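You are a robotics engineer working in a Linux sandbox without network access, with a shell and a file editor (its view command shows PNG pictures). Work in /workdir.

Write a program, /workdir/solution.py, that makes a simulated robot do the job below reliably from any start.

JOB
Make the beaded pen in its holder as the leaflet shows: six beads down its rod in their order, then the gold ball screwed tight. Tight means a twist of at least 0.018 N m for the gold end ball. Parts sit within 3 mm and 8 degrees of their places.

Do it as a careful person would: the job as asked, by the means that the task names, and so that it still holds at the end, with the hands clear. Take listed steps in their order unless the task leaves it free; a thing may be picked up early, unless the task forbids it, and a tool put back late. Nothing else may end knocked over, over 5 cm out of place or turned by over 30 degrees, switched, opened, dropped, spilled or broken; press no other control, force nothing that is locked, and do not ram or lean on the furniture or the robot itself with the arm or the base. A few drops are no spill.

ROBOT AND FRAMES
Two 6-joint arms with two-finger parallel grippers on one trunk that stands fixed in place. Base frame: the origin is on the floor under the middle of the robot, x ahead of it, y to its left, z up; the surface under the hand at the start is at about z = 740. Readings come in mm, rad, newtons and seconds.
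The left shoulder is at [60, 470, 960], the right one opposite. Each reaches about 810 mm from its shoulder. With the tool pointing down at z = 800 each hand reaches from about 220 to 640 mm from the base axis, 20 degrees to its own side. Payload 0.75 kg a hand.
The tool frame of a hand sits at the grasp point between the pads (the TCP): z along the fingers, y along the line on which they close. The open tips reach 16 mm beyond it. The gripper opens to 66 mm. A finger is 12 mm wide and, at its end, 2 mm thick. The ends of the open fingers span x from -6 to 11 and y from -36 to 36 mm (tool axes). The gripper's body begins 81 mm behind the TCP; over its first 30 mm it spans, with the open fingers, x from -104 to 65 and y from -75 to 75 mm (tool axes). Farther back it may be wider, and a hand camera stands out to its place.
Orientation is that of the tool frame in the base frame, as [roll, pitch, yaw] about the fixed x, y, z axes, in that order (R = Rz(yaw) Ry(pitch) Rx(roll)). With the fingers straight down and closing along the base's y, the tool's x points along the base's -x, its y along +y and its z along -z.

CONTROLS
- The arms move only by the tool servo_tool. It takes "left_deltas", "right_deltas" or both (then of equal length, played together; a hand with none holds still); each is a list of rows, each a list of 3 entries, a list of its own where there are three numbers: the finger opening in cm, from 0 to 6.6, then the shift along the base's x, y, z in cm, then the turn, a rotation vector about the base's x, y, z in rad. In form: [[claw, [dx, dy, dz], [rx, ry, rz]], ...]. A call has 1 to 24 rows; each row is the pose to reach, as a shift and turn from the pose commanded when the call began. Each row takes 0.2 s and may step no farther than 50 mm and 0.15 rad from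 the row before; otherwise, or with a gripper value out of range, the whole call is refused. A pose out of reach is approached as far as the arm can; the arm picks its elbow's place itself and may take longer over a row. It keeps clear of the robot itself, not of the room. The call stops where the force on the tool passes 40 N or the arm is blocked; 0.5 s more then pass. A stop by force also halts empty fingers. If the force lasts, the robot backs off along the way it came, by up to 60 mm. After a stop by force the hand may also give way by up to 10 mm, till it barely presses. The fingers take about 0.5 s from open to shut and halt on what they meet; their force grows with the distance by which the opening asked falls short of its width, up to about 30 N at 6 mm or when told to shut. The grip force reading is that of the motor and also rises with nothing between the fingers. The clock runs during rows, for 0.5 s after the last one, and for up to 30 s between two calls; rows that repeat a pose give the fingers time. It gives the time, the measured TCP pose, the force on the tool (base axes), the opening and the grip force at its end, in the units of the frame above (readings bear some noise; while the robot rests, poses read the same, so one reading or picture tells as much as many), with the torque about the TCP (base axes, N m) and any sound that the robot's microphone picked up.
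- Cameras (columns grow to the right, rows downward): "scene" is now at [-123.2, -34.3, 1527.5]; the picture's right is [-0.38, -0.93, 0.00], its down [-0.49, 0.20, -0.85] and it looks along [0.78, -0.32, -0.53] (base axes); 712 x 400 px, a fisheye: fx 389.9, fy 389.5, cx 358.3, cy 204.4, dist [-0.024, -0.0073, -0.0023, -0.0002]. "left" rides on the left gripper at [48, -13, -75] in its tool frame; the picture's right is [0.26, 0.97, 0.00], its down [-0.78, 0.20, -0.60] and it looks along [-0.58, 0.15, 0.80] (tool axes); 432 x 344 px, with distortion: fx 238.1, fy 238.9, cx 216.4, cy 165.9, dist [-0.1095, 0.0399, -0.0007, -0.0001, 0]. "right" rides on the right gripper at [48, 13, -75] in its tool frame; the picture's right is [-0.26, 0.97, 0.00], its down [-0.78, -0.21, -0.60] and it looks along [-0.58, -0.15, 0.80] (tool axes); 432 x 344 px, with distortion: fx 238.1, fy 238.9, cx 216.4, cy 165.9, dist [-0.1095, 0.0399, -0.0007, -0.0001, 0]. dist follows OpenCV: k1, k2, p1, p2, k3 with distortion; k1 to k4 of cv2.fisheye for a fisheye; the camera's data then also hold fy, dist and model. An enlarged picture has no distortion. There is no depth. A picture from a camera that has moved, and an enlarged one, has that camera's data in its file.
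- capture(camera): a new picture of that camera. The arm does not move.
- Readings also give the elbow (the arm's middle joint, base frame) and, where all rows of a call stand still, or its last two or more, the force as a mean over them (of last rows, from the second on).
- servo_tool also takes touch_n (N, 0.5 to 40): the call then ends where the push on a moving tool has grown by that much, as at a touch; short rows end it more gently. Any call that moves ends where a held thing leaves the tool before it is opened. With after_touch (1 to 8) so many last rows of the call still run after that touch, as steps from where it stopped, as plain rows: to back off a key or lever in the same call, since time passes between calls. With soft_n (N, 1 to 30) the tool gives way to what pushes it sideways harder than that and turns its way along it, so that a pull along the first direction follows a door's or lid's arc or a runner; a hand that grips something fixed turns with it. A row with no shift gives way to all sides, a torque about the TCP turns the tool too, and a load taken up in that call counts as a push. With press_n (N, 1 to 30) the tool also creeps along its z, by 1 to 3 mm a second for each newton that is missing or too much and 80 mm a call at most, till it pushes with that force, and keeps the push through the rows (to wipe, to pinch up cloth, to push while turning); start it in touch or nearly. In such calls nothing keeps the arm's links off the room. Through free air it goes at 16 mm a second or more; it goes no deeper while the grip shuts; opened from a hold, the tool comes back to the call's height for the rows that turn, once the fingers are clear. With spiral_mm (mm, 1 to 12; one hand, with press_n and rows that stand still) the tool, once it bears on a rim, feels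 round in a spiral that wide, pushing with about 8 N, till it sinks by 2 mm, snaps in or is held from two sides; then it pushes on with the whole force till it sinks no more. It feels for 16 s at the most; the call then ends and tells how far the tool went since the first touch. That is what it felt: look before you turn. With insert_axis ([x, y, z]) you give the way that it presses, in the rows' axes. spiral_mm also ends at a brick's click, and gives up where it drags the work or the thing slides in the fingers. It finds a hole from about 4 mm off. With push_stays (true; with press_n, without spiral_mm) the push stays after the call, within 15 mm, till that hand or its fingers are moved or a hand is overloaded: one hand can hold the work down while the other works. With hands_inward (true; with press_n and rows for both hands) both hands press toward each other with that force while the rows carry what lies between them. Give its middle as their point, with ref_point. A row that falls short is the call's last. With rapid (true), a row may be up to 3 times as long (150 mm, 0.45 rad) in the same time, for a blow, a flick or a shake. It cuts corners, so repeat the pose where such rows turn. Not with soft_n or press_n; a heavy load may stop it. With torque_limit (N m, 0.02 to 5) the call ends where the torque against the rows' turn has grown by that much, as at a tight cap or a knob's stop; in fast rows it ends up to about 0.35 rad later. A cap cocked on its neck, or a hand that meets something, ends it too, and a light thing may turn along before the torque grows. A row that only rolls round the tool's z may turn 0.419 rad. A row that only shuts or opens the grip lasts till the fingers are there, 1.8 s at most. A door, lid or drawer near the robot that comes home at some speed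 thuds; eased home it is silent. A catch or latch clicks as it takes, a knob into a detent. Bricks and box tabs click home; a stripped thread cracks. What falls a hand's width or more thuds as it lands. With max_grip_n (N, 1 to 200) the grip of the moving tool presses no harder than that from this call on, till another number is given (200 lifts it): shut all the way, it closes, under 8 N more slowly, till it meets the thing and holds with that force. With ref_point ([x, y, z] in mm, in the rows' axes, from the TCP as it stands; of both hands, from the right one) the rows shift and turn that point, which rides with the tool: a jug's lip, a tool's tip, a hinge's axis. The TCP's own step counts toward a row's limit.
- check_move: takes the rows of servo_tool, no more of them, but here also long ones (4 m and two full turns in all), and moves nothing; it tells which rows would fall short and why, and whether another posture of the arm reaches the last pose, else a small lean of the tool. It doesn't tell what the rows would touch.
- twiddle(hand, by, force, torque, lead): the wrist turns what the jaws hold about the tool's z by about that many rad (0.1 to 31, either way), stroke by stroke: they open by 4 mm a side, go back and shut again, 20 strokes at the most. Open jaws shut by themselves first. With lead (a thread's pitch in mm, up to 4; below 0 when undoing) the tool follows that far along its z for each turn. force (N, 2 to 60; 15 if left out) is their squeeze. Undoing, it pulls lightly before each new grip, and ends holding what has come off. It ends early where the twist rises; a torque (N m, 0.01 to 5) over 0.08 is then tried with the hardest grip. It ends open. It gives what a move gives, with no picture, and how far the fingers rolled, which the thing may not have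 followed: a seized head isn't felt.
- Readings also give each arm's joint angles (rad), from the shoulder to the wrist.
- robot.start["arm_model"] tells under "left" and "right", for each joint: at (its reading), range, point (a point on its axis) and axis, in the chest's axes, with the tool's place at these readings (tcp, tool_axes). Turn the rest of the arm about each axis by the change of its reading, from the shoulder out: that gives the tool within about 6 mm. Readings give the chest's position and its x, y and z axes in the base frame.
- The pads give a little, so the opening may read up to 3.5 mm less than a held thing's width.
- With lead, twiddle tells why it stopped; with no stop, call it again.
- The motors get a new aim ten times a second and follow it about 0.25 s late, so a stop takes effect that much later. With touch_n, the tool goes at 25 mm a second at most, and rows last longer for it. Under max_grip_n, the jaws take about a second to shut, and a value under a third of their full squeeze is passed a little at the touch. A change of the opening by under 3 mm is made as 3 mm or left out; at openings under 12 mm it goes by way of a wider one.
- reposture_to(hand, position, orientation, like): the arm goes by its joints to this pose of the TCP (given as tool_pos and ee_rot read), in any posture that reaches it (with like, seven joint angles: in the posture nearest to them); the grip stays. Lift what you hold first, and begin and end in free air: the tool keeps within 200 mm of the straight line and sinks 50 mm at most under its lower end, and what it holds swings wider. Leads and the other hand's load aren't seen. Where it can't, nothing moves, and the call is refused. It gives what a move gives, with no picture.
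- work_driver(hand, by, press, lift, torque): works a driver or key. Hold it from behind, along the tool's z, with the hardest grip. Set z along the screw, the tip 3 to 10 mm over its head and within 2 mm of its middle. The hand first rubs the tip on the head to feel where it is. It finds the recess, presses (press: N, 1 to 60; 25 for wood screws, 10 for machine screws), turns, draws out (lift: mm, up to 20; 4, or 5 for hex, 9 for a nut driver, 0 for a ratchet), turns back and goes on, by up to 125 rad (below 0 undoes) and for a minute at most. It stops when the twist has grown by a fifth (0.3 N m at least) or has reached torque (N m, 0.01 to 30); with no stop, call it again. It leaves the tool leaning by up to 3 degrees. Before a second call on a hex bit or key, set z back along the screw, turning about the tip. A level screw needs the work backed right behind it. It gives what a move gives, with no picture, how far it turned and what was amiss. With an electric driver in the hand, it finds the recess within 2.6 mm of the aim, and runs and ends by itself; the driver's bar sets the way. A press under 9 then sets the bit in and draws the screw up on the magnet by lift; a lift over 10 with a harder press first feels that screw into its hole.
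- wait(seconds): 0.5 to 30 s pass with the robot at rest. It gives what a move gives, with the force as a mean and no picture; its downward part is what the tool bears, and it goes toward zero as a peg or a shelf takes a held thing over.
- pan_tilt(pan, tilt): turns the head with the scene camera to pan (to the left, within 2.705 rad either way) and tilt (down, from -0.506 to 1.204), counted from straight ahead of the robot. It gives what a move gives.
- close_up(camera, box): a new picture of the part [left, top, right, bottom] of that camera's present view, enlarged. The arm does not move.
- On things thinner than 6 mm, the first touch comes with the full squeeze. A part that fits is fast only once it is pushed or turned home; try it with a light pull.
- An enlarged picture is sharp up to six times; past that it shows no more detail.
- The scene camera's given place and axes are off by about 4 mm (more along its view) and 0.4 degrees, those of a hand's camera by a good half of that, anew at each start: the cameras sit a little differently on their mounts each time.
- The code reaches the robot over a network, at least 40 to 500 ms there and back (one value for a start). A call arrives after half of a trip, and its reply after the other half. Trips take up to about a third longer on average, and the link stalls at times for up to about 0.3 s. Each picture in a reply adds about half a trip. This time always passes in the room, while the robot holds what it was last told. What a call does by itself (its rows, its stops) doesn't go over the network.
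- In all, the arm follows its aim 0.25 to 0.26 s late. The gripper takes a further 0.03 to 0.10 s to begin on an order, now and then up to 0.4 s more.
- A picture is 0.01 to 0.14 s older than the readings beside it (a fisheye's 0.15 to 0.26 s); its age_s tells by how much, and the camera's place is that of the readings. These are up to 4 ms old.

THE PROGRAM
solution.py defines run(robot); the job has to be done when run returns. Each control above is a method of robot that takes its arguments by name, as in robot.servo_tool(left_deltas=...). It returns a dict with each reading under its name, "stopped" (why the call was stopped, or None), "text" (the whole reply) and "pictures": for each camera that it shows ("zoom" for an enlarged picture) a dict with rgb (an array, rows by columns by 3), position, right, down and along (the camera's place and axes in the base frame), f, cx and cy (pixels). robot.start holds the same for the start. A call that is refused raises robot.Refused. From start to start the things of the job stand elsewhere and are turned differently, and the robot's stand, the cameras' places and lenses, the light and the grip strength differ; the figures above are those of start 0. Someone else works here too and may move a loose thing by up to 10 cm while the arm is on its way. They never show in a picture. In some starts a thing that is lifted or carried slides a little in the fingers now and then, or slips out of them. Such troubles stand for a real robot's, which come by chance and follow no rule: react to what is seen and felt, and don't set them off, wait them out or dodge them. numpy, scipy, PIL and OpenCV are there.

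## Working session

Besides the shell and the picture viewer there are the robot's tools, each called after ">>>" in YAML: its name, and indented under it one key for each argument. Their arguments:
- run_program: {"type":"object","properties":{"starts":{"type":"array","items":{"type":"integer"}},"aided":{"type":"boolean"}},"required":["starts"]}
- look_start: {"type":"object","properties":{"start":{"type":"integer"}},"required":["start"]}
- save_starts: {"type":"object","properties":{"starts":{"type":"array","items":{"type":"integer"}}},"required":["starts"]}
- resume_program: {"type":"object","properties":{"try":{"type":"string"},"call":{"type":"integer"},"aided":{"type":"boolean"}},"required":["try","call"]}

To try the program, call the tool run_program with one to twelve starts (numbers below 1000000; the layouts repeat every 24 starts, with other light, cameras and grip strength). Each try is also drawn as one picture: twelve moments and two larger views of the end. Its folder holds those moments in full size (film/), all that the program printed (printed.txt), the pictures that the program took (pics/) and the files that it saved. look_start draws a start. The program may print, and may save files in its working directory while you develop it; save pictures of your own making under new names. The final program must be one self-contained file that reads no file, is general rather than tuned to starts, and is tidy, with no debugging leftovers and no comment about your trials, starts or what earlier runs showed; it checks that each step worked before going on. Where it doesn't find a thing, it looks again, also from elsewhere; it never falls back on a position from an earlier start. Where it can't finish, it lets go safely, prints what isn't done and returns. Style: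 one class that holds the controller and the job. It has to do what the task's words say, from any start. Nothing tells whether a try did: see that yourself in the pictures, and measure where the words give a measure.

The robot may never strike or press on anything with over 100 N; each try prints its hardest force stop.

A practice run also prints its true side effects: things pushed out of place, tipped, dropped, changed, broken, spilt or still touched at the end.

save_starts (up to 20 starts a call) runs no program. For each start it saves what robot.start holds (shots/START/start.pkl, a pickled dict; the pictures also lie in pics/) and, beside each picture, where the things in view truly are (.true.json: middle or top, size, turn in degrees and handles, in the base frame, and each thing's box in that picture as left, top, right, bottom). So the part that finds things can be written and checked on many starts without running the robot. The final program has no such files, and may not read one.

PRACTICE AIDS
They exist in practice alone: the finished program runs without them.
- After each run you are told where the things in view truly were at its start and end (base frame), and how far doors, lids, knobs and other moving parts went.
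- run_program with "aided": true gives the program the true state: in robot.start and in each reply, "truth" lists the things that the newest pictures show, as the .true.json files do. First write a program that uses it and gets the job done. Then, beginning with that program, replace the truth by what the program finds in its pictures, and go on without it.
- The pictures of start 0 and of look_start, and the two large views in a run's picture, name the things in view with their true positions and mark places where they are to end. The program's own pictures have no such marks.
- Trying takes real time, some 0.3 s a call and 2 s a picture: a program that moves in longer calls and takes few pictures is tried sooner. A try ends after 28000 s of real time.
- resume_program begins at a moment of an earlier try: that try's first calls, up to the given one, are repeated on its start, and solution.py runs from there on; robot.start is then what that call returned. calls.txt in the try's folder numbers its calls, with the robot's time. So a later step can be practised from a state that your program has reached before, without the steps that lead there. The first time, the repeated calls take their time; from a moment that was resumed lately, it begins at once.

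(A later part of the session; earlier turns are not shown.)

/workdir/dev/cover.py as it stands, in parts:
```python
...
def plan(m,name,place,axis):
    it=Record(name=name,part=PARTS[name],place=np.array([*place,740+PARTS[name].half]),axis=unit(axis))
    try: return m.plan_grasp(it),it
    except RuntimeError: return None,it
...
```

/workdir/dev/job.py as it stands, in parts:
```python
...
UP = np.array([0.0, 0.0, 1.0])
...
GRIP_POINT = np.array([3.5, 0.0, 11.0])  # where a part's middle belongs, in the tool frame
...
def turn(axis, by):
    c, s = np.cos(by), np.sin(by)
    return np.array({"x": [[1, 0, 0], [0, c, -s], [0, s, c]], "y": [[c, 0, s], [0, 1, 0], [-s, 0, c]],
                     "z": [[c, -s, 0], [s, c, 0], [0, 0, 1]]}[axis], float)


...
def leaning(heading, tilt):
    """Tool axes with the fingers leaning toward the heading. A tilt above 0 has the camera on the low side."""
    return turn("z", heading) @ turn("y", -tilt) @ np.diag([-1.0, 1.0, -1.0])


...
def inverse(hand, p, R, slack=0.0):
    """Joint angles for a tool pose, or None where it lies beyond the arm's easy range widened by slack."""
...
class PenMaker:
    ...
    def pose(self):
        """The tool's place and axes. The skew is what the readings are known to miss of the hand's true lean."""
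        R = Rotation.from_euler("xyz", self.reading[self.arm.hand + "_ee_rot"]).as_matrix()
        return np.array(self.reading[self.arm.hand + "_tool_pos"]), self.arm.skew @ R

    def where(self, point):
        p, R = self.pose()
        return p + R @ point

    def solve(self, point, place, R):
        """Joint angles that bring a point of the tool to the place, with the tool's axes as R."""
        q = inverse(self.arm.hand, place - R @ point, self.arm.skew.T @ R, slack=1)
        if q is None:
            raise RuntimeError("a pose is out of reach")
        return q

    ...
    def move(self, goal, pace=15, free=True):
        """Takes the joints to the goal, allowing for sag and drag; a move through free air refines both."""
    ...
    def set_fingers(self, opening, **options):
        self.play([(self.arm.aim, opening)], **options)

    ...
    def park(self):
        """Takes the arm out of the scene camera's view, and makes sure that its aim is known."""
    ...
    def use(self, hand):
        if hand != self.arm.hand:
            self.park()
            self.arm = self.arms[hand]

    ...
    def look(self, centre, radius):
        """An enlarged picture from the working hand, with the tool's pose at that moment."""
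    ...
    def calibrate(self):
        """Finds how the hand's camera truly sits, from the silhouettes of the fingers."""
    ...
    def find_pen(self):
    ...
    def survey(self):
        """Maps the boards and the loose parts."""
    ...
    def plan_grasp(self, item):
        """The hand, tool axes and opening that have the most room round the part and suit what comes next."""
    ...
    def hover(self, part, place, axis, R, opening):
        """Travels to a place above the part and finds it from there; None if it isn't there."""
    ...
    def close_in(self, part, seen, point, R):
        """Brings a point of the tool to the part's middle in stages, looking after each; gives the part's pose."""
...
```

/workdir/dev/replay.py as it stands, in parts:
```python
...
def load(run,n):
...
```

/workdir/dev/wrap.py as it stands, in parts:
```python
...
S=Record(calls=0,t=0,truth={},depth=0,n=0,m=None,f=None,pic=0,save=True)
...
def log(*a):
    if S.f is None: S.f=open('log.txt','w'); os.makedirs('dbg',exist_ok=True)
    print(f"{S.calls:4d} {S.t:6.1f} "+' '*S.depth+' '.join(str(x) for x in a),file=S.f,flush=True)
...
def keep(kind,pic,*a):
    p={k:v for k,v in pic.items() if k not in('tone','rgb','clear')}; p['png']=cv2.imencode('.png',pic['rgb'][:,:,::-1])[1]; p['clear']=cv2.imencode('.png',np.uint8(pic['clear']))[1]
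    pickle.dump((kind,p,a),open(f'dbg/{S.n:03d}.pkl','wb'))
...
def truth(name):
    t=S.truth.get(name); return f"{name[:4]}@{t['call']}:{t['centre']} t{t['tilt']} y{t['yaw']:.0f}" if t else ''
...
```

```bash
cd /workdir; ls dev; cat dev/stub.py; sed -n 1,200p dev/wrap.py
```

```text
__pycache__
bench_all.py
bench_held.py
bench_on.py
bench_rod.py
brief.py
build.sh
cal.pkl
core0.py
cover.py
data.py
fing.pkl
fing.py
job.py
job_old.py
last.sh
lib.py
mont.py
newfit.py
parts
plot.py
rebench.py
replay.py
routes.py
shapefit.py
show.py
stub.py
t_fing.py
t_fit.py
t_fit2.py
t_prof.py
t_rod.py
t_survey.py
tight.py
tw.py
vis0.py
wrap.py
import sys; sys.path.insert(0,'/workdir/dev')
import wrap
def run(robot):
    wrap.go(robot)
"""logging wrapper (development only)"""
import sys,os,time,traceback,pickle; sys.path.insert(0,'/workdir/dev')
import numpy as np,cv2
import job
from job import *
np.set_printoptions(linewidth=200,formatter={'float':lambda x:f'{x:.1f}','int':str})
S=Record(calls=0,t=0,truth={},depth=0,n=0,m=None,f=None,pic=0,save=True)
T0=time.time(); LIMIT=120*60
def log(*a):
    if S.f is None: S.f=open('log.txt','w'); os.makedirs('dbg',exist_ok=True)
    print(f"{S.calls:4d} {S.t:6.1f} "+' '*S.depth+' '.join(str(x) for x in a),file=S.f,flush=True)
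class Proxy:
    def __init__(s,r): s.r=r; s.start=r.start; s.Refused=r.Refused; s.note(r.start)
    def note(s,rep):
        S.t=rep.get('t',S.t)
        for t in rep.get('truth') or []: S.truth[t['name']]=dict(t,call=S.calls)
        if rep.get('stopped'): log('STOPPED',rep['stopped'].split(';')[0],*[rep.get(h+k) for h in SIDE for k in ('_ft_force','_moment','_opening') if h in rep['stopped']])
        for k in rep:
            if 'reach' in k: log('REACH',k,rep[k])
    def __getattr__(s,k):
        def call(**a):
            if time.time()-T0>LIMIT: raise TimeoutError('dev wall limit')
            rep=getattr(s.r,k)(**a); S.calls+=1; s.note(rep); return rep
        return call
def pt(u): return tuple(np.round(np.asarray(u)*2+.5).astype(int))
def big(p): return cv2.resize((255*np.clip(p['rgb']/np.percentile(p['rgb'],99.5),0,1)**.85).astype(np.uint8),None,fx=2,fy=2,interpolation=cv2.INTER_CUBIC)
def save(im,p,c,r,kind):
    s=int(2*r*p['f']/((c-p['position'])@p['along'])); im=cv2.getRectSubPix(im,(2*s,2*s),tuple(float(x) for x in project(p,c)*2))
    im=cv2.resize(im,(360,360),interpolation=cv2.INTER_AREA); S.n+=1
    name=f'{S.n:03d}_{S.calls}_{kind}'; cv2.imwrite(f'dbg/{name}.jpg',im[:,:,::-1]); return f'#{S.n}'
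def keep(kind,pic,*a):
    p={k:v for k,v in pic.items() if k not in('tone','rgb','clear')}; p['png']=cv2.imencode('.png',pic['rgb'][:,:,::-1])[1]; p['clear']=cv2.imencode('.png',np.uint8(pic['clear']))[1]
    pickle.dump((kind,p,a),open(f'dbg/{S.n:03d}.pkl','wb'))
def pname(part): return next(n for n,p in {**PARTS,**SPARES}.items() if p is part)
def tool(pic,c): return (c-pic['tool'][0])@pic['tool'][1] if 'tool' in pic else c
def fitted(kind,fn):
    def w(pic,part,centre,*a,**k):
        t0=time.process_time(); f=fn(pic,part,centre,*a,**k); im=big(pic); dt=time.process_time()-t0
        cv2.drawMarker(im,pt(project(pic,centre)),(255,0,0),0,14,1)
        if f and part is PARTS[BALL]: S.ball=f.centre
        if f:
            for u in project(pic,outline(pic,f.centre+part.vertices@f.R.T,40)[0]): cv2.circle(im,pt(u),2,(0,255,0),-1)
            ax=f.R[:,2]*np.sign(f.R[:,2]@(pic['position']-f.centre))
            for u in project(pic,mouth(part,f.centre,ax))[::2]: cv2.circle(im,pt(u),2,(0,255,0),-1)
        tag=save(im,pic,f.centre if f else centre,20 if f else 45,kind+'_'+pname(part)[:4]); keep(kind,pic,pname(part),centre,a,k)
        log(kind,tag,pname(part)[:4],f"d={f.centre-centre} tool={tool(pic,f.centre)} axis={np.degrees(np.arcsin(f.axis[:2]))*np.sign(f.axis[2])}{'+-'[int(f.axis[2]<0)]} sc={f.score:.2f} hole={f.hole:.2f} {dt:.1f}s" if f else 'NONE')
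        return f
    return w
job.track=fitted('track',job.track); job.recognise=fitted('recog',job.recognise)
_sr=job.sight_rod
def sr(pic,tip,axis,bare,span):
    s=_sr(pic,tip,axis,bare,span); im=big(pic); cv2.drawMarker(im,pt(project(pic,tip)),(255,0,0),0,14,1); c=tip
    if s:
        dist=np.linalg.norm(tip-s.origin); c=s.origin+s.sight*dist; d=np.cross(s.normal,s.sight)
        cv2.circle(im,pt(project(pic,c)),int(2*ROD_RADIUS*pic['f']/dist)+4,(0,255,0),1)
        for t in np.arange(4,s.length+1,4): cv2.circle(im,pt(project(pic,c+d*t)),2,(0,255,0),-1)
    tag=save(im,pic,c,20 if s else span+15,'rod'); keep('rod',pic,tip,axis,bare,span)
    log('rod',tag,f"merit={s.merit:.2f} d={c-tip+ROD_RADIUS*axis}" if s else 'NONE'); return s
job.sight_rod=sr
_lr=job.locate_rod
def lr(ss,tip,axis,doubt):
    r=_lr(ss,tip,axis,doubt)
    if len(ss)>1: log('locate',f"{r[0]} d={r[0]-tip} axis={np.degrees(r[1][:2])} misfit={r[2]:.1f}")
    return r
job.locate_rod=lr
_fc=job.finger_correction
def fc(*a):
    r=_fc(*a); log('fingers',r[0],np.degrees(rotvec(r[1])),f'{r[2]:.2f}'); return r
job.finger_correction=fc
def truth(name):
    t=S.truth.get(name); return f"{name[:4]}@{t['call']}:{t['centre']} t{t['tilt']} y{t['yaw']:.0f}" if t else ''
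def short(x):
    if isinstance(x,Record): return pname(x)[:4] if hasattr(x,'vertices') else getattr(x,'name','.')
    if isinstance(x,np.ndarray) and x.ndim==2: return 'R'
    return str(x) if not isinstance(x,float) else f'{x:.2f}'
def traced(name,after=None,quiet=False):
    fn=getattr(job.PenMaker,name)
    def w(self,*a,**k):
        if not quiet: log('>',name,self.arm.hand[0],*[short(x) for x in a if not callable(x)]); S.depth+=1
        try: r=fn(self,*a,**k)
        except Exception as e:
            if not quiet: log('RAISE',repr(e))
            raise
        finally: S.depth-=not quiet
        if after and (text:=after(self,r,*a)): log('=',name,text)
        return r
    setattr(job.PenMaker,name,w)
def held(m):
    h=m.arm.held; return f"c={h.centre} lean={np.degrees(np.arctan2(-h.axis[0],-h.axis[2])):.1f} side={np.degrees(h.axis[1]):.1f} op={m.reading[m.arm.hand+'_opening']} "+truth(pname(h.part))
def force(m): return f"F={np.array(m.reading[m.arm.hand+'_ft_force'])}"
for n in 'withdraw put_on pick set_down thread tighten learn_rod search clear_hand close_in calibrate'.split(): traced(n)
traced('align',lambda m,r,*a:f"tip={r[0]} off={m.where(m.arm.held.entry)-r[0]} elbow={m.joints()[2]} {truth('pink pen blank')} {truth(pname(m.arm.held.part))}")
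traced('find_rod',lambda m,r,*a:f"{r} skew={np.degrees(rotvec(m.arm.skew))}")
traced('move',lambda m,r,g,*a:f"err={forward(m.arm.hand,m.joints())[0]-forward(m.arm.hand,g)[0]} dq={np.round((m.joints()-g)*1e3).astype(int)} {''.join('-0+'[int(w)+1] for w in m.arm.way)} sag={np.round(m.arm.sag[:5]*1e3).astype(int)} drag={np.round(m.arm.drag[:3]*1e3).astype(int)}",True)
traced('lower',lambda m,r,pt,top,*a:f"went={m.where(pt)-top}")
traced('inspect',lambda m,r,*a:held(m),True)
traced('set_fingers',lambda m,r,o:f"{o} -> {m.reading[m.arm.hand+'_opening']} {force(m)} M={-np.array(m.reading[m.arm.hand+'_moment'])@m.pose()[1][:,2]:.3f}",True)
traced('plan_grasp',lambda m,r,i:f"{r.hand} heading={np.degrees(bearing(-r.R[:,0])):.0f} radial={np.degrees(bearing(i.place-SHOULDER[r.hand])):.0f} tilt={np.degrees(np.arcsin(-r.R[2,0])):.0f} op={r.opening} merit={r.merit:.1f}",True)
traced('survey',lambda m,r:f"pen={m.pen.middle[:2]} boards={len(m.boards)} "+' '.join(f"{n[:4]}{i.place.round().astype(int)}{i.merit:.2f}" for n,i in m.items.items()),True)
traced('is_on',lambda m,r,n:f"{n[:4]} {r} {truth(n)}",True)
traced('stroke',lambda m,r,by,back:f"by={by:.2f} elbow={m.joints()[2]:.2f} before: {truth(BALL)} {truth('pink pen blank')}",True)
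traced('is_tight',lambda m,r,c:f"{r} h={m.heights[-1]:.2f} {truth(BALL)}",True)
traced('identify',lambda m,r,spots:' '.join(f"{n[:4]}{i.place.round().astype(int)}{i.merit:.2f}" for n,i in r.items()) if spots and spots[0].origin[2]<1400 else '',True)
traced('is_caught',lambda m,r,tip:f"{r} went={m.where(m.arm.held.entry)-tip}",True)
_lb=job.last_bead
def lb(pic,c,span):
    r=_lb(pic,c,span)
    if r is not None and S.ball is not None: log('gap',f"{np.linalg.norm(S.ball-r):.2f} {S.ball-r} {truth(BALL)}")
    return r
job.last_bead=lb; S.ball=None
def go(robot,fn=None):
    m=S.m=job.PenMaker(Proxy(robot)); t0=time.process_time()
    try: (fn or job.PenMaker.make)(m)
    except Exception:
        log(traceback.format_exc()); print(traceback.format_exc()[-600:])
    print(f"calls {S.calls} t {S.t:.0f} cpu {time.process_time()-t0:.0f}")
def drills(robot,drops=0,hide=()):
    """practice only: let parts fall on the way to the rod, and hide one from the survey"""
    rng=np.random.default_rng(int(abs(robot.start['left_tool_pos'][0])*10)+drills.seed)
    todo=set(rng.choice(list(PARTS),drops,replace=False)); hide=set(hide); log('drills',todo,hide)
    thread,play,pick=job.PenMaker.thread,job.PenMaker.play,job.PenMaker.pick
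    def th(self):
        name=pname(self.arm.held.part)
        if name in todo:
            todo.remove(name)
            def pl(steps,**o):
                del self.play
                k=int(rng.integers(1,len(steps)+1)); play(self,steps[:k-1]+[(steps[k-1][0],30),(steps[min(k,len(steps)-1)][0],30)])
                self.arm.held=None; self.robot.wait(seconds=1); raise RuntimeError(f'drill drop at row {k}/{len(steps)} z={self.pose()[0]}')
            self.play=pl
        return thread(self)
    def pk(self,name):
        if name in hide: hide.remove(name); self.items.pop(name,None)
        return pick(self,name)
    job.PenMaker.thread,job.PenMaker.pick=th,pk
drills.seed=0
def faces():
    """practice only: the first part found lying is taken end to end"""
    import inspect,textwrap
    src=open(job.__file__).read(); a=src.index('    def plan_grasp'); b=src.index('    def hover')
    src=textwrap.dedent(src[a:b]); assert '(0, 4, 45, 45, 30)' in src
    ns=dict(vars(job)); exec(src.replace('(0, 4, 45, 45, 30)','(40, 44, 45, 45, 0)'),ns)
    usual,setdown=job.PenMaker.plan_grasp,job.PenMaker.set_down; st=Record(armed=True,used=False)
    def pg(self,item):
        if st.armed and abs(item.axis[2])<0.3:
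            r=ns['plan_grasp'](self,item); st.used=True; log('FACES',r.hand,r.merit,r.R.T@item.axis); return r
        return usual(self,item)
    def sd(self):
        if st.used: st.armed=False
        return setdown(self)
    job.PenMaker.plan_grasp,job.PenMaker.set_down=pg,sd
def doubt(robot):
    """practice only: the first time the ball is rightly caught, deny it or fail"""
    fn=job.PenMaker.is_caught; st=Record(armed=True); mode=int(abs(robot.start['left_tool_pos'][0])*10)%2
    def ic(self,tip):
        r=fn(self,tip)
        if r and st.armed and self.arm.held.part is PARTS[BALL]:
            st.armed=False; log('DOUBT',mode)
            if mode: raise RuntimeError('drill failure with the ball seated')
            return False
        return r
    job.PenMaker.is_caught=ic
```

```bash
cd /workdir && python3 - <<'E'
import json,glob
for s in (22,46,70,94,118):
    for f in sorted(glob.glob(f'shots/{s}/pics/*.true.json')):
        d=json.load(open(f)); L=d if isinstance(d,list) else d.get('things',d)
        for t in L:
            if 'ribbed' in t['name'] and 'pink' in t['name'] or ('board' in t['name'] and t.get('centre',t.get('top',[0,0]))[1]>0): print(s,f.split('/')[-1][4:9],{k:v for k,v in t.items() if k!='box'})
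E
```

```text
22 left. {'name': 'pink ribbed bead', 'centre': [495.0, 113.0, 770.0], 'size': [24.0, 24.0, 21.0], 'yaw': 137.0, 'tilt': 0, 'foot_top_z': [759.0, 780.0]}
22 left. {'name': 'bead board', 'centre': [512.0, 166.0, 752.0], 'size': [160.0, 104.0, 24.0], 'yaw': -79.0, 'tilt': 0, 'foot_top_z': [740.0, 764.0]}
22 right {'name': 'pink ribbed bead', 'centre': [495.0, 113.0, 770.0], 'size': [24.0, 24.0, 21.0], 'yaw': 137.0, 'tilt': 0, 'foot_top_z': [759.0, 780.0]}
22 right {'name': 'bead board', 'centre': [512.0, 166.0, 752.0], 'size': [160.0, 104.0, 24.0], 'yaw': -79.0, 'tilt': 0, 'foot_top_z': [740.0, 764.0]}
22 scene {'name': 'pink ribbed bead', 'centre': [495.0, 113.0, 770.0], 'size': [24.0, 24.0, 21.0], 'yaw': 137.0, 'tilt': 0, 'foot_top_z': [759.0, 780.0]}
22 scene {'name': 'bead board', 'centre': [512.0, 166.0, 752.0], 'size': [160.0, 104.0, 24.0], 'yaw': -79.0, 'tilt': 0, 'foot_top_z': [740.0, 764.0]}
46 left. {'name': 'pink ribbed bead', 'centre': [495.0, 113.0, 770.0], 'size': [24.0, 24.0, 21.0], 'yaw': 137.0, 'tilt': 0, 'foot_top_z': [759.0, 780.0]}
46 left. {'name': 'bead board', 'centre': [512.0, 166.0, 752.0], 'size': [160.0, 104.0, 24.0], 'yaw': -79.0, 'tilt': 0, 'foot_top_z': [740.0, 764.0]}
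46 right {'name': 'pink ribbed bead', 'centre': [495.0, 113.0, 770.0], 'size': [24.0, 24.0, 21.0], 'yaw': 137.0, 'tilt': 0, 'foot_top_z': [759.0, 780.0]}
46 right {'name': 'bead board', 'centre': [512.0, 166.0, 752.0], 'size': [160.0, 104.0, 24.0], 'yaw': -79.0, 'tilt': 0, 'foot_top_z': [740.0, 764.0]}
46 scene {'name': 'pink ribbed bead', 'centre': [495.0, 113.0, 770.0], 'size': [24.0, 24.0, 21.0], 'yaw': 137.0, 'tilt': 0, 'foot_top_z': [759.0, 780.0]}
46 scene {'name': 'bead board', 'centre': [512.0, 166.0, 752.0], 'size': [160.0, 104.0, 24.0], 'yaw': -79.0, 'tilt': 0, 'foot_top_z': [740.0, 764.0]}
70 left. {'name': 'pink ribbed bead', 'centre': [495.0, 113.0, 770.0], 'size': [24.0, 24.0, 21.0], 'yaw': 137.0, 'tilt': 0, 'foot_top_z': [759.0, 780.0]}
70 left. {'name': 'bead board', 'centre': [512.0, 166.0, 752.0], 'size': [160.0, 104.0, 24.0], 'yaw': -79.0, 'tilt': 0, 'foot_top_z': [740.0, 764.0]}
70 right {'name': 'pink ribbed bead', 'centre': [495.0, 113.0, 770.0], 'size': [24.0, 24.0, 21.0], 'yaw': 137.0, 'tilt': 0, 'foot_top_z': [759.0, 780.0]}
70 right {'name': 'bead board', 'centre': [512.0, 166.0, 752.0], 'size': [160.0, 104.0, 24.0], 'yaw': -79.0, 'tilt': 0, 'foot_top_z': [740.0, 764.0]}
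70 scene {'name': 'pink ribbed bead', 'centre': [495.0, 113.0, 770.0], 'size': [24.0, 24.0, 21.0], 'yaw': 137.0, 'tilt': 0, 'foot_top_z': [759.0, 780.0]}
70 scene {'name': 'bead board', 'centre': [512.0, 166.0, 752.0], 'size': [160.0, 104.0, 24.0], 'yaw': -79.0, 'tilt': 0, 'foot_top_z': [740.0, 764.0]}
94 left. {'name': 'pink ribbed bead', 'centre': [495.0, 113.0, 770.0], 'size': [24.0, 24.0, 21.0], 'yaw': 137.0, 'tilt': 0, 'foot_top_z': [759.0, 780.0]}
94 left. {'name': 'bead board', 'centre': [512.0, 166.0, 752.0], 'size': [160.0, 104.0, 24.0], 'yaw': -79.0, 'tilt': 0, 'foot_top_z': [740.0, 764.0]}
94 right {'name': 'pink ribbed bead', 'centre': [495.0, 113.0, 770.0], 'size': [24.0, 24.0, 21.0], 'yaw': 137.0, 'tilt': 0, 'foot_top_z': [759.0, 780.0]}
94 right {'name': 'bead board', 'centre': [512.0, 166.0, 752.0], 'size': [160.0, 104.0, 24.0], 'yaw': -79.0, 'tilt': 0, 'foot_top_z': [740.0, 764.0]}
94 scene {'name': 'pink ribbed bead', 'centre': [495.0, 113.0, 770.0], 'size': [24.0, 24.0, 21.0], 'yaw': 137.0, 'tilt': 0, 'foot_top_z': [759.0, 780.0]}
94 scene {'name': 'bead board', 'centre': [512.0, 166.0, 752.0], 'size': [160.0, 104.0, 24.0], 'yaw': -79.0, 'tilt': 0, 'foot_top_z': [740.0, 764.0]}
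118 left. {'name': 'pink ribbed bead', 'centre': [495.0, 113.0, 770.0], 'size': [24.0, 24.0, 21.0], 'yaw': 137.0, 'tilt': 0, 'foot_top_z': [759.0, 780.0]}
118 left. {'name': 'bead board', 'centre': [512.0, 166.0, 752.0], 'size': [160.0, 104.0, 24.0], 'yaw': -79.0, 'tilt': 0, 'foot_top_z': [740.0, 764.0]}
118 right {'name': 'pink ribbed bead', 'centre': [495.0, 113.0, 770.0], 'size': [24.0, 24.0, 21.0], 'yaw': 137.0, 'tilt': 0, 'foot_top_z': [759.0, 780.0]}
118 right {'name': 'bead board', 'centre': [512.0, 166.0, 752.0], 'size': [160.0, 104.0, 24.0], 'yaw': -79.0, 'tilt': 0, 'foot_top_z': [740.0, 764.0]}
118 scene {'name': 'pink ribbed bead', 'centre': [495.0, 113.0, 770.0], 'size': [24.0, 24.0, 21.0], 'yaw': 137.0, 'tilt': 0, 'foot_top_z': [759.0, 780.0]}
118 scene {'name': 'bead board', 'centre': [512.0, 166.0, 752.0], 'size': [160.0, 104.0, 24.0], 'yaw': -79.0, 'tilt': 0, 'foot_top_z': [740.0, 764.0]}
```

```bash
cd /workdir
python3 - <<'E'
import pickle
for s in (22,46,70,94,118):
    d=pickle.load(open(f'/workdir/shots/{s}/start.pkl','rb')); print(s,d['left_tool_pos'])
E
cat > dev/exp22.py <<'E'
import sys; sys.path.insert(0,'/workdir/dev')
import wrap, job, pickle
from job import *
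from wrap import log, truth, S
NAME='pink ribbed bead'
def which(robot):
    for s in (22,46,70,94,118):
        if np.allclose(pickle.load(open(f'/workdir/shots/{s}/start.pkl','rb'))['left_tool_pos'],robot.start['left_tool_pos'],atol=.6): return s
def ready(m):
    for m.arm in m.arms.values():
        m.park(); m.calibrate(); m.arm.parked=True
    m.find_pen(); m.survey()
def state(m,tag,r=90):
    pic=m.look(m.where(GRIP_POINT),r); S.n+=1; cv2.imwrite(f'dbg/w{S.n:03d}_{tag}.png',pic['rgb'][:,:,::-1]); wrap.keep('wide',pic,tag)
    h=m.arm.hand
    log('STATE',tag,truth(NAME),truth('bead board'),truth('blue faceted bead'),'tip',m.where([9,0,15.7]),'op',m.reading[h+'_opening'],'F',np.array(m.reading[h+'_ft_force']))
def prise(m,heading,t0,t1,xb,press,grip):
    item=m.items[NAME]; part=item.part; m.use('left')
    R=leaning(heading,t0); L=(17.0-(9-xb)*np.sin(t0))/np.cos(t0); point=np.array([xb,0,15.7-L])
    seen=m.hover(part,item.place,UP,R,40)
    seen=m.close_in(part,seen,point,R); state(m,'near')
    m.set_fingers(0,max_grip_n=grip); state(m,'grip')
    p,R0=m.pose(); c=m.where(point)
    for t in np.linspace(t0,t1,6)[1:]:
        Rt=R0@turn('y',t-t0) if (R0@turn('y',t-t0))[2,2]<R0[2,2] else R0@turn('y',t0-t)
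        h=L*np.cos(t)+(9-xb)*np.sin(t)-17
        m.move(m.solve(point,c+(h-press)*UP,Rt),pace=5,free=False); state(m,f't{np.degrees(t):.0f}')
    for rise in (8,20):
        m.move(m.solve(point,c+(h+rise)*UP,Rt),pace=5,free=False); state(m,f'up{rise}')
def hang(m):
    item=m.items[NAME]; part=item.part; plan=m.plan_grasp(item); m.use(plan.hand)
    seen=m.hover(part,item.place,UP,plan.R,plan.opening)
    seen=m.close_in(part,seen,GRIP_POINT,plan.R); state(m,'near')
    m.set_fingers(0,max_grip_n=20); state(m,'grip'); p,R=m.pose()
    for rise in (10,20):
        m.move(m.solve(np.zeros(3),p+rise*UP,R),pace=5); state(m,f'up{rise}')
    m.reading=m.robot.wait(seconds=10); state(m,'waited')
    m.move(m.solve(np.zeros(3),p+8*UP,R),pace=5); state(m,'up8')
    for k in range(3):
        for a in (0.4,-0.4):
            m.move(m.solve(GRIP_POINT,p+R@GRIP_POINT+8*UP,turn('z',a)@R),pace=15)
        state(m,f'twist{k}')
    m.move(m.solve(np.zeros(3),p+20*UP,R),pace=5); state(m,'up20')
def run(robot):
    s=which(robot)
    def go(m):
        ready(m)
        if s==22: hang(m)
        elif s==46: prise(m,-0.35,0.78,0.05,9,4,30)
        elif s==70: prise(m,-0.68,0.78,0.05,9,8,30)
        elif s==94: prise(m,-1.2,0.78,0.05,9,6,30)
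        else: prise(m,0.0,0.7,0.0,10,6,30)
    wrap.go(robot,go)
E
cat > solution.py <<'E'
import sys; sys.path.insert(0,'/workdir/dev')
from exp22 import run
E
python3 - <<'E'
import sys; sys.path.insert(0,'/workdir/dev')
from job import *
for h in (0,-.35,-.68,-1.2):
    print(h,[None if (q:=inverse('left',np.array([495,113,770.])-leaning(h,t)@[9,0,-9],leaning(h,t),1)) is None else q.round(2).tolist() for t in (.78,.05)])
E
```

```text
22 [285.3, 50.3, 1061.6]
46 [347.7, 60.2, 989.8]
70 [345.1, 73.9, 990.6]
94 [349.7, 48.3, 989.5]
118 [352.4, 7.7, 988.9]
0 [[0.86, 0.81, 1.54, -1.24, 0.6, 1.87], [0.69, 1.0, 0.96, -0.03, 1.15, 0.7]]
-0.35 [[0.78, 0.75, 1.68, -1.63, 0.3, 1.95], [0.69, 1.0, 0.96, -0.02, 1.14, 0.34]]
-0.68 [None, [0.69, 1.0, 0.96, -0.0, 1.14, 0.01]]
-1.2 [[0.55, 0.78, 1.62, 1.41, 0.45, -1.89], [0.69, 1.0, 0.96, 0.03, 1.14, -0.52]]
```

```bash
cd /workdir && python3 - <<'E'
s=open('dev/exp22.py').read()
s=s.replace("prise(m,-0.35,0.78,0.05,9,4,30)","prise(m,0.0,0.78,0.05,9,4,30)").replace("prise(m,-0.68,0.78,0.05,9,8,30)","prise(m,0.3,0.78,0.05,9,8,30)").replace("prise(m,-1.2,0.78,0.05,9,6,30)","prise(m,-0.3,0.6,0.0,10,6,30)").replace("prise(m,0.0,0.7,0.0,10,6,30)","prise(m,0.0,0.7,0.0,9,10,30)")
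s=s.replace("Rt=R0@turn('y',t-t0) if (R0@turn('y',t-t0))[2,2]<R0[2,2] else R0@turn('y',t0-t)","Rt=R0@R.T@leaning(heading,t)")
open('dev/exp22.py','w').write(s)
E
```

```text
(no output)
```

>>> run_program:
  starts: [22,46,70,94,118]
  aided: true

```text
start 22: the program ran to its end; ended at 75 s after 48 calls; force stops 0; side effects: pen bead pink is still touched; picture: runs/036_start22/film.png
truly, at the start (base frame, mm): teal faceted bead middle [400.0, 269.0, 747.0], turned 72.0 degrees; black flat bead middle [478.0, -219.0, 763.0], turned -104.0 degrees; pink ribbed bead middle [495.0, 113.0, 770.0], turned 137.0 degrees; yellow flat bead middle [430.0, -179.0, 763.0], turned -104.0 degrees; purple round bead middle [480.0, 255.0, 748.0], turned -12.0 degrees; gold end ball middle [513.0, -80.0, 748.0], turned -61.0 degrees; red round bead middle [404.0, -284.0, 766.0], turned -104.0 degrees; green ribbed bead middle [465.0, -271.0, 769.0], turned -104.0 degrees; bead board middle [444.0, -238.0, 752.0], turned -104.0 degrees; pink pen blank middle [475.0, -40.0, 829.0], turned -90.0 degrees; brown supply box middle [560.0, -540.0, 767.0], turned -94.0 degrees; bead board middle [512.0, 166.0, 752.0], turned -79.0 degrees; blue faceted bead middle [534.0, 198.0, 765.0], turned -79.0 degrees
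truly, at the end (base frame, mm): teal faceted bead middle [400.0, 269.0, 747.0], turned 72.0 degrees; black flat bead middle [478.0, -219.0, 763.0], turned -104.0 degrees; pink ribbed bead middle [495.0, 112.0, 789.0], turned 138.0 degrees; yellow flat bead middle [430.0, -179.0, 763.0], turned -104.0 degrees; purple round bead middle [469.0, 263.0, 748.0], turned -44.0 degrees; bead board middle [511.0, 164.0, 764.0], turned -77.0 degrees; blue faceted bead middle [532.0, 199.0, 772.0], turned -67.0 degrees; pink pen blank middle [475.0, -40.0, 829.0], turned -90.0 degrees; white supply box middle [550.0, 460.0, 767.0], turned -87.0 degrees; leaflet middle [816.0, -68.0, 873.0], turned -102.0 degrees; bead board middle [444.0, -238.0, 752.0], turned -104.0 degrees; green ribbed bead middle [465.0, -271.0, 769.0], turned -104.0 degrees; red round bead middle [404.0, -284.0, 766.0], turned -104.0 degrees; brown supply box middle [560.0, -540.0, 767.0], turned -94.0 degrees
calls 48 t 74 cpu 10

start 46: the program ran to its end; ended at 57 s after 42 calls; force stops 0; side effects: pen board left is still touched; pen bead pink is still touched; picture: runs/036_start46/film.png
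truly, at the start (base frame, mm): white round bead middle [584.0, -184.0, 749.0], turned 129.0 degrees; teal faceted bead middle [400.0, 269.0, 747.0], turned 72.0 degrees; black flat bead middle [478.0, -219.0, 763.0], turned -104.0 degrees; pink ribbed bead middle [495.0, 113.0, 770.0], turned 137.0 degrees; yellow flat bead middle [430.0, -179.0, 763.0], turned -104.0 degrees; pink pen blank middle [475.0, -40.0, 829.0], turned -90.0 degrees; bead board middle [512.0, 166.0, 752.0], turned -79.0 degrees; red round bead middle [404.0, -284.0, 766.0], turned -104.0 degrees; blue faceted bead middle [534.0, 198.0, 765.0], turned -79.0 degrees; green ribbed bead middle [465.0, -271.0, 769.0], turned -104.0 degrees; bead board middle [444.0, -238.0, 752.0], turned -104.0 degrees
truly, at the end (base frame, mm): teal faceted bead middle [400.0, 269.0, 747.0], turned 72.0 degrees; black flat bead middle [478.0, -219.0, 763.0], turned -104.0 degrees; pink ribbed bead middle [485.0, 109.0, 786.0], turned 117.0 degrees; yellow flat bead middle [430.0, -179.0, 763.0], turned -104.0 degrees; bead board middle [510.0, 158.0, 761.0], turned -88.0 degrees; blue faceted bead middle [537.0, 187.0, 771.0], turned -87.0 degrees; bead board middle [444.0, -238.0, 752.0], turned -104.0 degrees; white supply box middle [550.0, 460.0, 767.0], turned -87.0 degrees; leaflet middle [816.0, -68.0, 873.0], turned -102.0 degrees; brown supply box middle [560.0, -540.0, 767.0], turned -94.0 degrees
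calls 42 t 56 cpu 9

start 70: the program ran to its end; ended at 44 s after 37 calls; force stops 0; side effects: pen board left is still touched; pen bead pink does not stay where it was left; picture: runs/036_start70/film.png
truly, at the start (base frame, mm): white round bead middle [584.0, -184.0, 749.0], turned 129.0 degrees; teal faceted bead middle [400.0, 269.0, 747.0], turned 72.0 degrees; black flat bead middle [478.0, -219.0, 763.0], turned -104.0 degrees; pink ribbed bead middle [495.0, 113.0, 770.0], turned 137.0 degrees; yellow flat bead middle [430.0, -179.0, 763.0], turned -104.0 degrees; pink pen blank middle [475.0, -40.0, 829.0], turned -90.0 degrees; bead board middle [512.0, 166.0, 752.0], turned -79.0 degrees; blue faceted bead middle [534.0, 198.0, 765.0], turned -79.0 degrees; red round bead middle [404.0, -284.0, 766.0], turned -104.0 degrees; green ribbed bead middle [465.0, -271.0, 769.0], turned -104.0 degrees; bead board middle [444.0, -238.0, 752.0], turned -104.0 degrees
truly, at the end (base frame, mm): teal faceted bead middle [400.0, 269.0, 747.0], turned 72.0 degrees; pink ribbed bead middle [485.0, 106.0, 771.0], turned 119.0 degrees; yellow flat bead middle [430.0, -179.0, 763.0], turned -104.0 degrees; purple round bead middle [480.0, 255.0, 748.0], turned -12.0 degrees; bead board middle [508.0, 156.0, 752.0], turned -87.0 degrees; blue faceted bead middle [534.0, 185.0, 765.0], turned -88.0 degrees; pink pen blank middle [475.0, -40.0, 829.0], turned -90.0 degrees; white supply box middle [550.0, 460.0, 767.0], turned -87.0 degrees; leaflet middle [816.0, -68.0, 873.0], turned -102.0 degrees; bead board middle [444.0, -238.0, 752.0], turned -104.0 degrees; brown supply box middle [560.0, -540.0, 767.0], turned -94.0 degrees
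=False); state(m,f't{np.degrees(t):.0f}')
    ~~~~~~^^^^^^^^^^^^^^^^^^^^^^^^^^^^^^^^^^^^^^^^^^^^^^^^^^^^
  File "/workdir/dev/wrap.py", line 80, in w
    try: r=fn(self,*a,**k)
           ~~^^^^^^^^^^^^^
  File "/workdir/dev/job.py", line 733, in move
    self.play(steps + steps[-1:])
    ~~~~~~~~~^^^^^^^^^^^^^^^^^^^^
  File "/workdir/dev/job.py", line 715, in play
    raise RuntimeError(f"the {arm.hand} arm stopped short: {self.reading['stopped']}")
RuntimeError: the left arm stopped short: stopped in row 6 (left hand): the held thing left the tool; the commanded pose is now the measured one

calls 37 t 44 cpu 10

start 94: the program ran to its end; ended at 45 s after 46 calls; force stops 0; side effects: pen board left is still touched; pen bead pink is still touched; picture: runs/036_start94/film.png
truly, at the start (base frame, mm): teal faceted bead middle [400.0, 269.0, 747.0], turned 73.0 degrees; pink ribbed bead middle [495.0, 113.0, 770.0], turned 137.0 degrees; yellow flat bead middle [431.0, -179.0, 763.0], turned -104.0 degrees; pink pen blank middle [475.0, -40.0, 829.0], turned -90.0 degrees; bead board middle [512.0, 166.0, 752.0], turned -79.0 degrees; blue faceted bead middle [534.0, 198.0, 765.0], turned -79.0 degrees; red round bead middle [404.0, -284.0, 766.0], turned -104.0 degrees; green ribbed bead middle [465.0, -271.0, 769.0], turned -104.0 degrees; bead board middle [444.0, -238.0, 752.0], turned -104.0 degrees; brown supply box middle [560.0, -540.0, 767.0], turned -94.0 degrees
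truly, at the end (base frame, mm): teal faceted bead middle [400.0, 269.0, 747.0], turned 73.0 degrees; pink ribbed bead middle [477.0, 112.0, 784.0], turned 116.0 degrees; yellow flat bead middle [431.0, -179.0, 763.0], turned -104.0 degrees; bead board middle [501.0, 160.0, 759.0], turned -88.0 degrees; blue faceted bead middle [529.0, 190.0, 770.0], turned -86.0 degrees; bead board middle [444.0, -238.0, 752.0], turned -104.0 degrees; white supply box middle [550.0, 460.0, 767.0], turned -87.0 degrees; leaflet middle [816.0, -68.0, 873.0], turned -102.0 degrees; brown supply box middle [560.0, -540.0, 767.0], turned -94.0 degrees
calls 46 t 45 cpu 10

start 118: the program ran to its end; ended at 60 s after 46 calls; force stops 0; side effects: pen bead pink is still touched; picture: runs/036_start118/film.png
truly, at the start (base frame, mm): white round bead middle [584.0, -184.0, 749.0], turned 129.0 degrees; teal faceted bead middle [400.0, 269.0, 747.0], turned 72.0 degrees; black flat bead middle [478.0, -219.0, 763.0], turned -104.0 degrees; pink ribbed bead middle [495.0, 113.0, 770.0], turned 137.0 degrees; yellow flat bead middle [430.0, -179.0, 763.0], turned -104.0 degrees; gold end ball middle [513.0, -80.0, 748.0], turned -61.0 degrees; pink pen blank middle [475.0, -40.0, 829.0], turned -90.0 degrees; red round bead middle [404.0, -284.0, 766.0], turned -104.0 degrees; green ribbed bead middle [465.0, -271.0, 769.0], turned -104.0 degrees; bead board middle [444.0, -238.0, 752.0], turned -104.0 degrees; bead board middle [512.0, 166.0, 752.0], turned -79.0 degrees; blue faceted bead middle [534.0, 198.0, 765.0], turned -79.0 degrees
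truly, at the end (base frame, mm): teal faceted bead middle [400.0, 269.0, 747.0], turned 72.0 degrees; pink ribbed bead middle [483.0, 108.0, 785.0], turned 117.0 degrees; yellow flat bead middle [430.0, -179.0, 763.0], turned -104.0 degrees; gold end ball middle [513.0, -80.0, 748.0], turned -61.0 degrees; bead board middle [507.0, 154.0, 760.0], turned -88.0 degrees; blue faceted bead middle [535.0, 183.0, 770.0], turned -88.0 degrees; pink pen blank middle [475.0, -40.0, 829.0], turned -90.0 degrees; bead board middle [444.0, -238.0, 752.0], turned -104.0 degrees; white supply box middle [550.0, 460.0, 767.0], turned -87.0 degrees; leaflet middle [816.0, -68.0, 873.0], turned -102.0 degrees; green ribbed bead middle [465.0, -271.0, 769.0], turned -104.0 degrees; brown supply box middle [560.0, -540.0, 767.0], turned -94.0 degrees
calls 46 t 59 cpu 9
```

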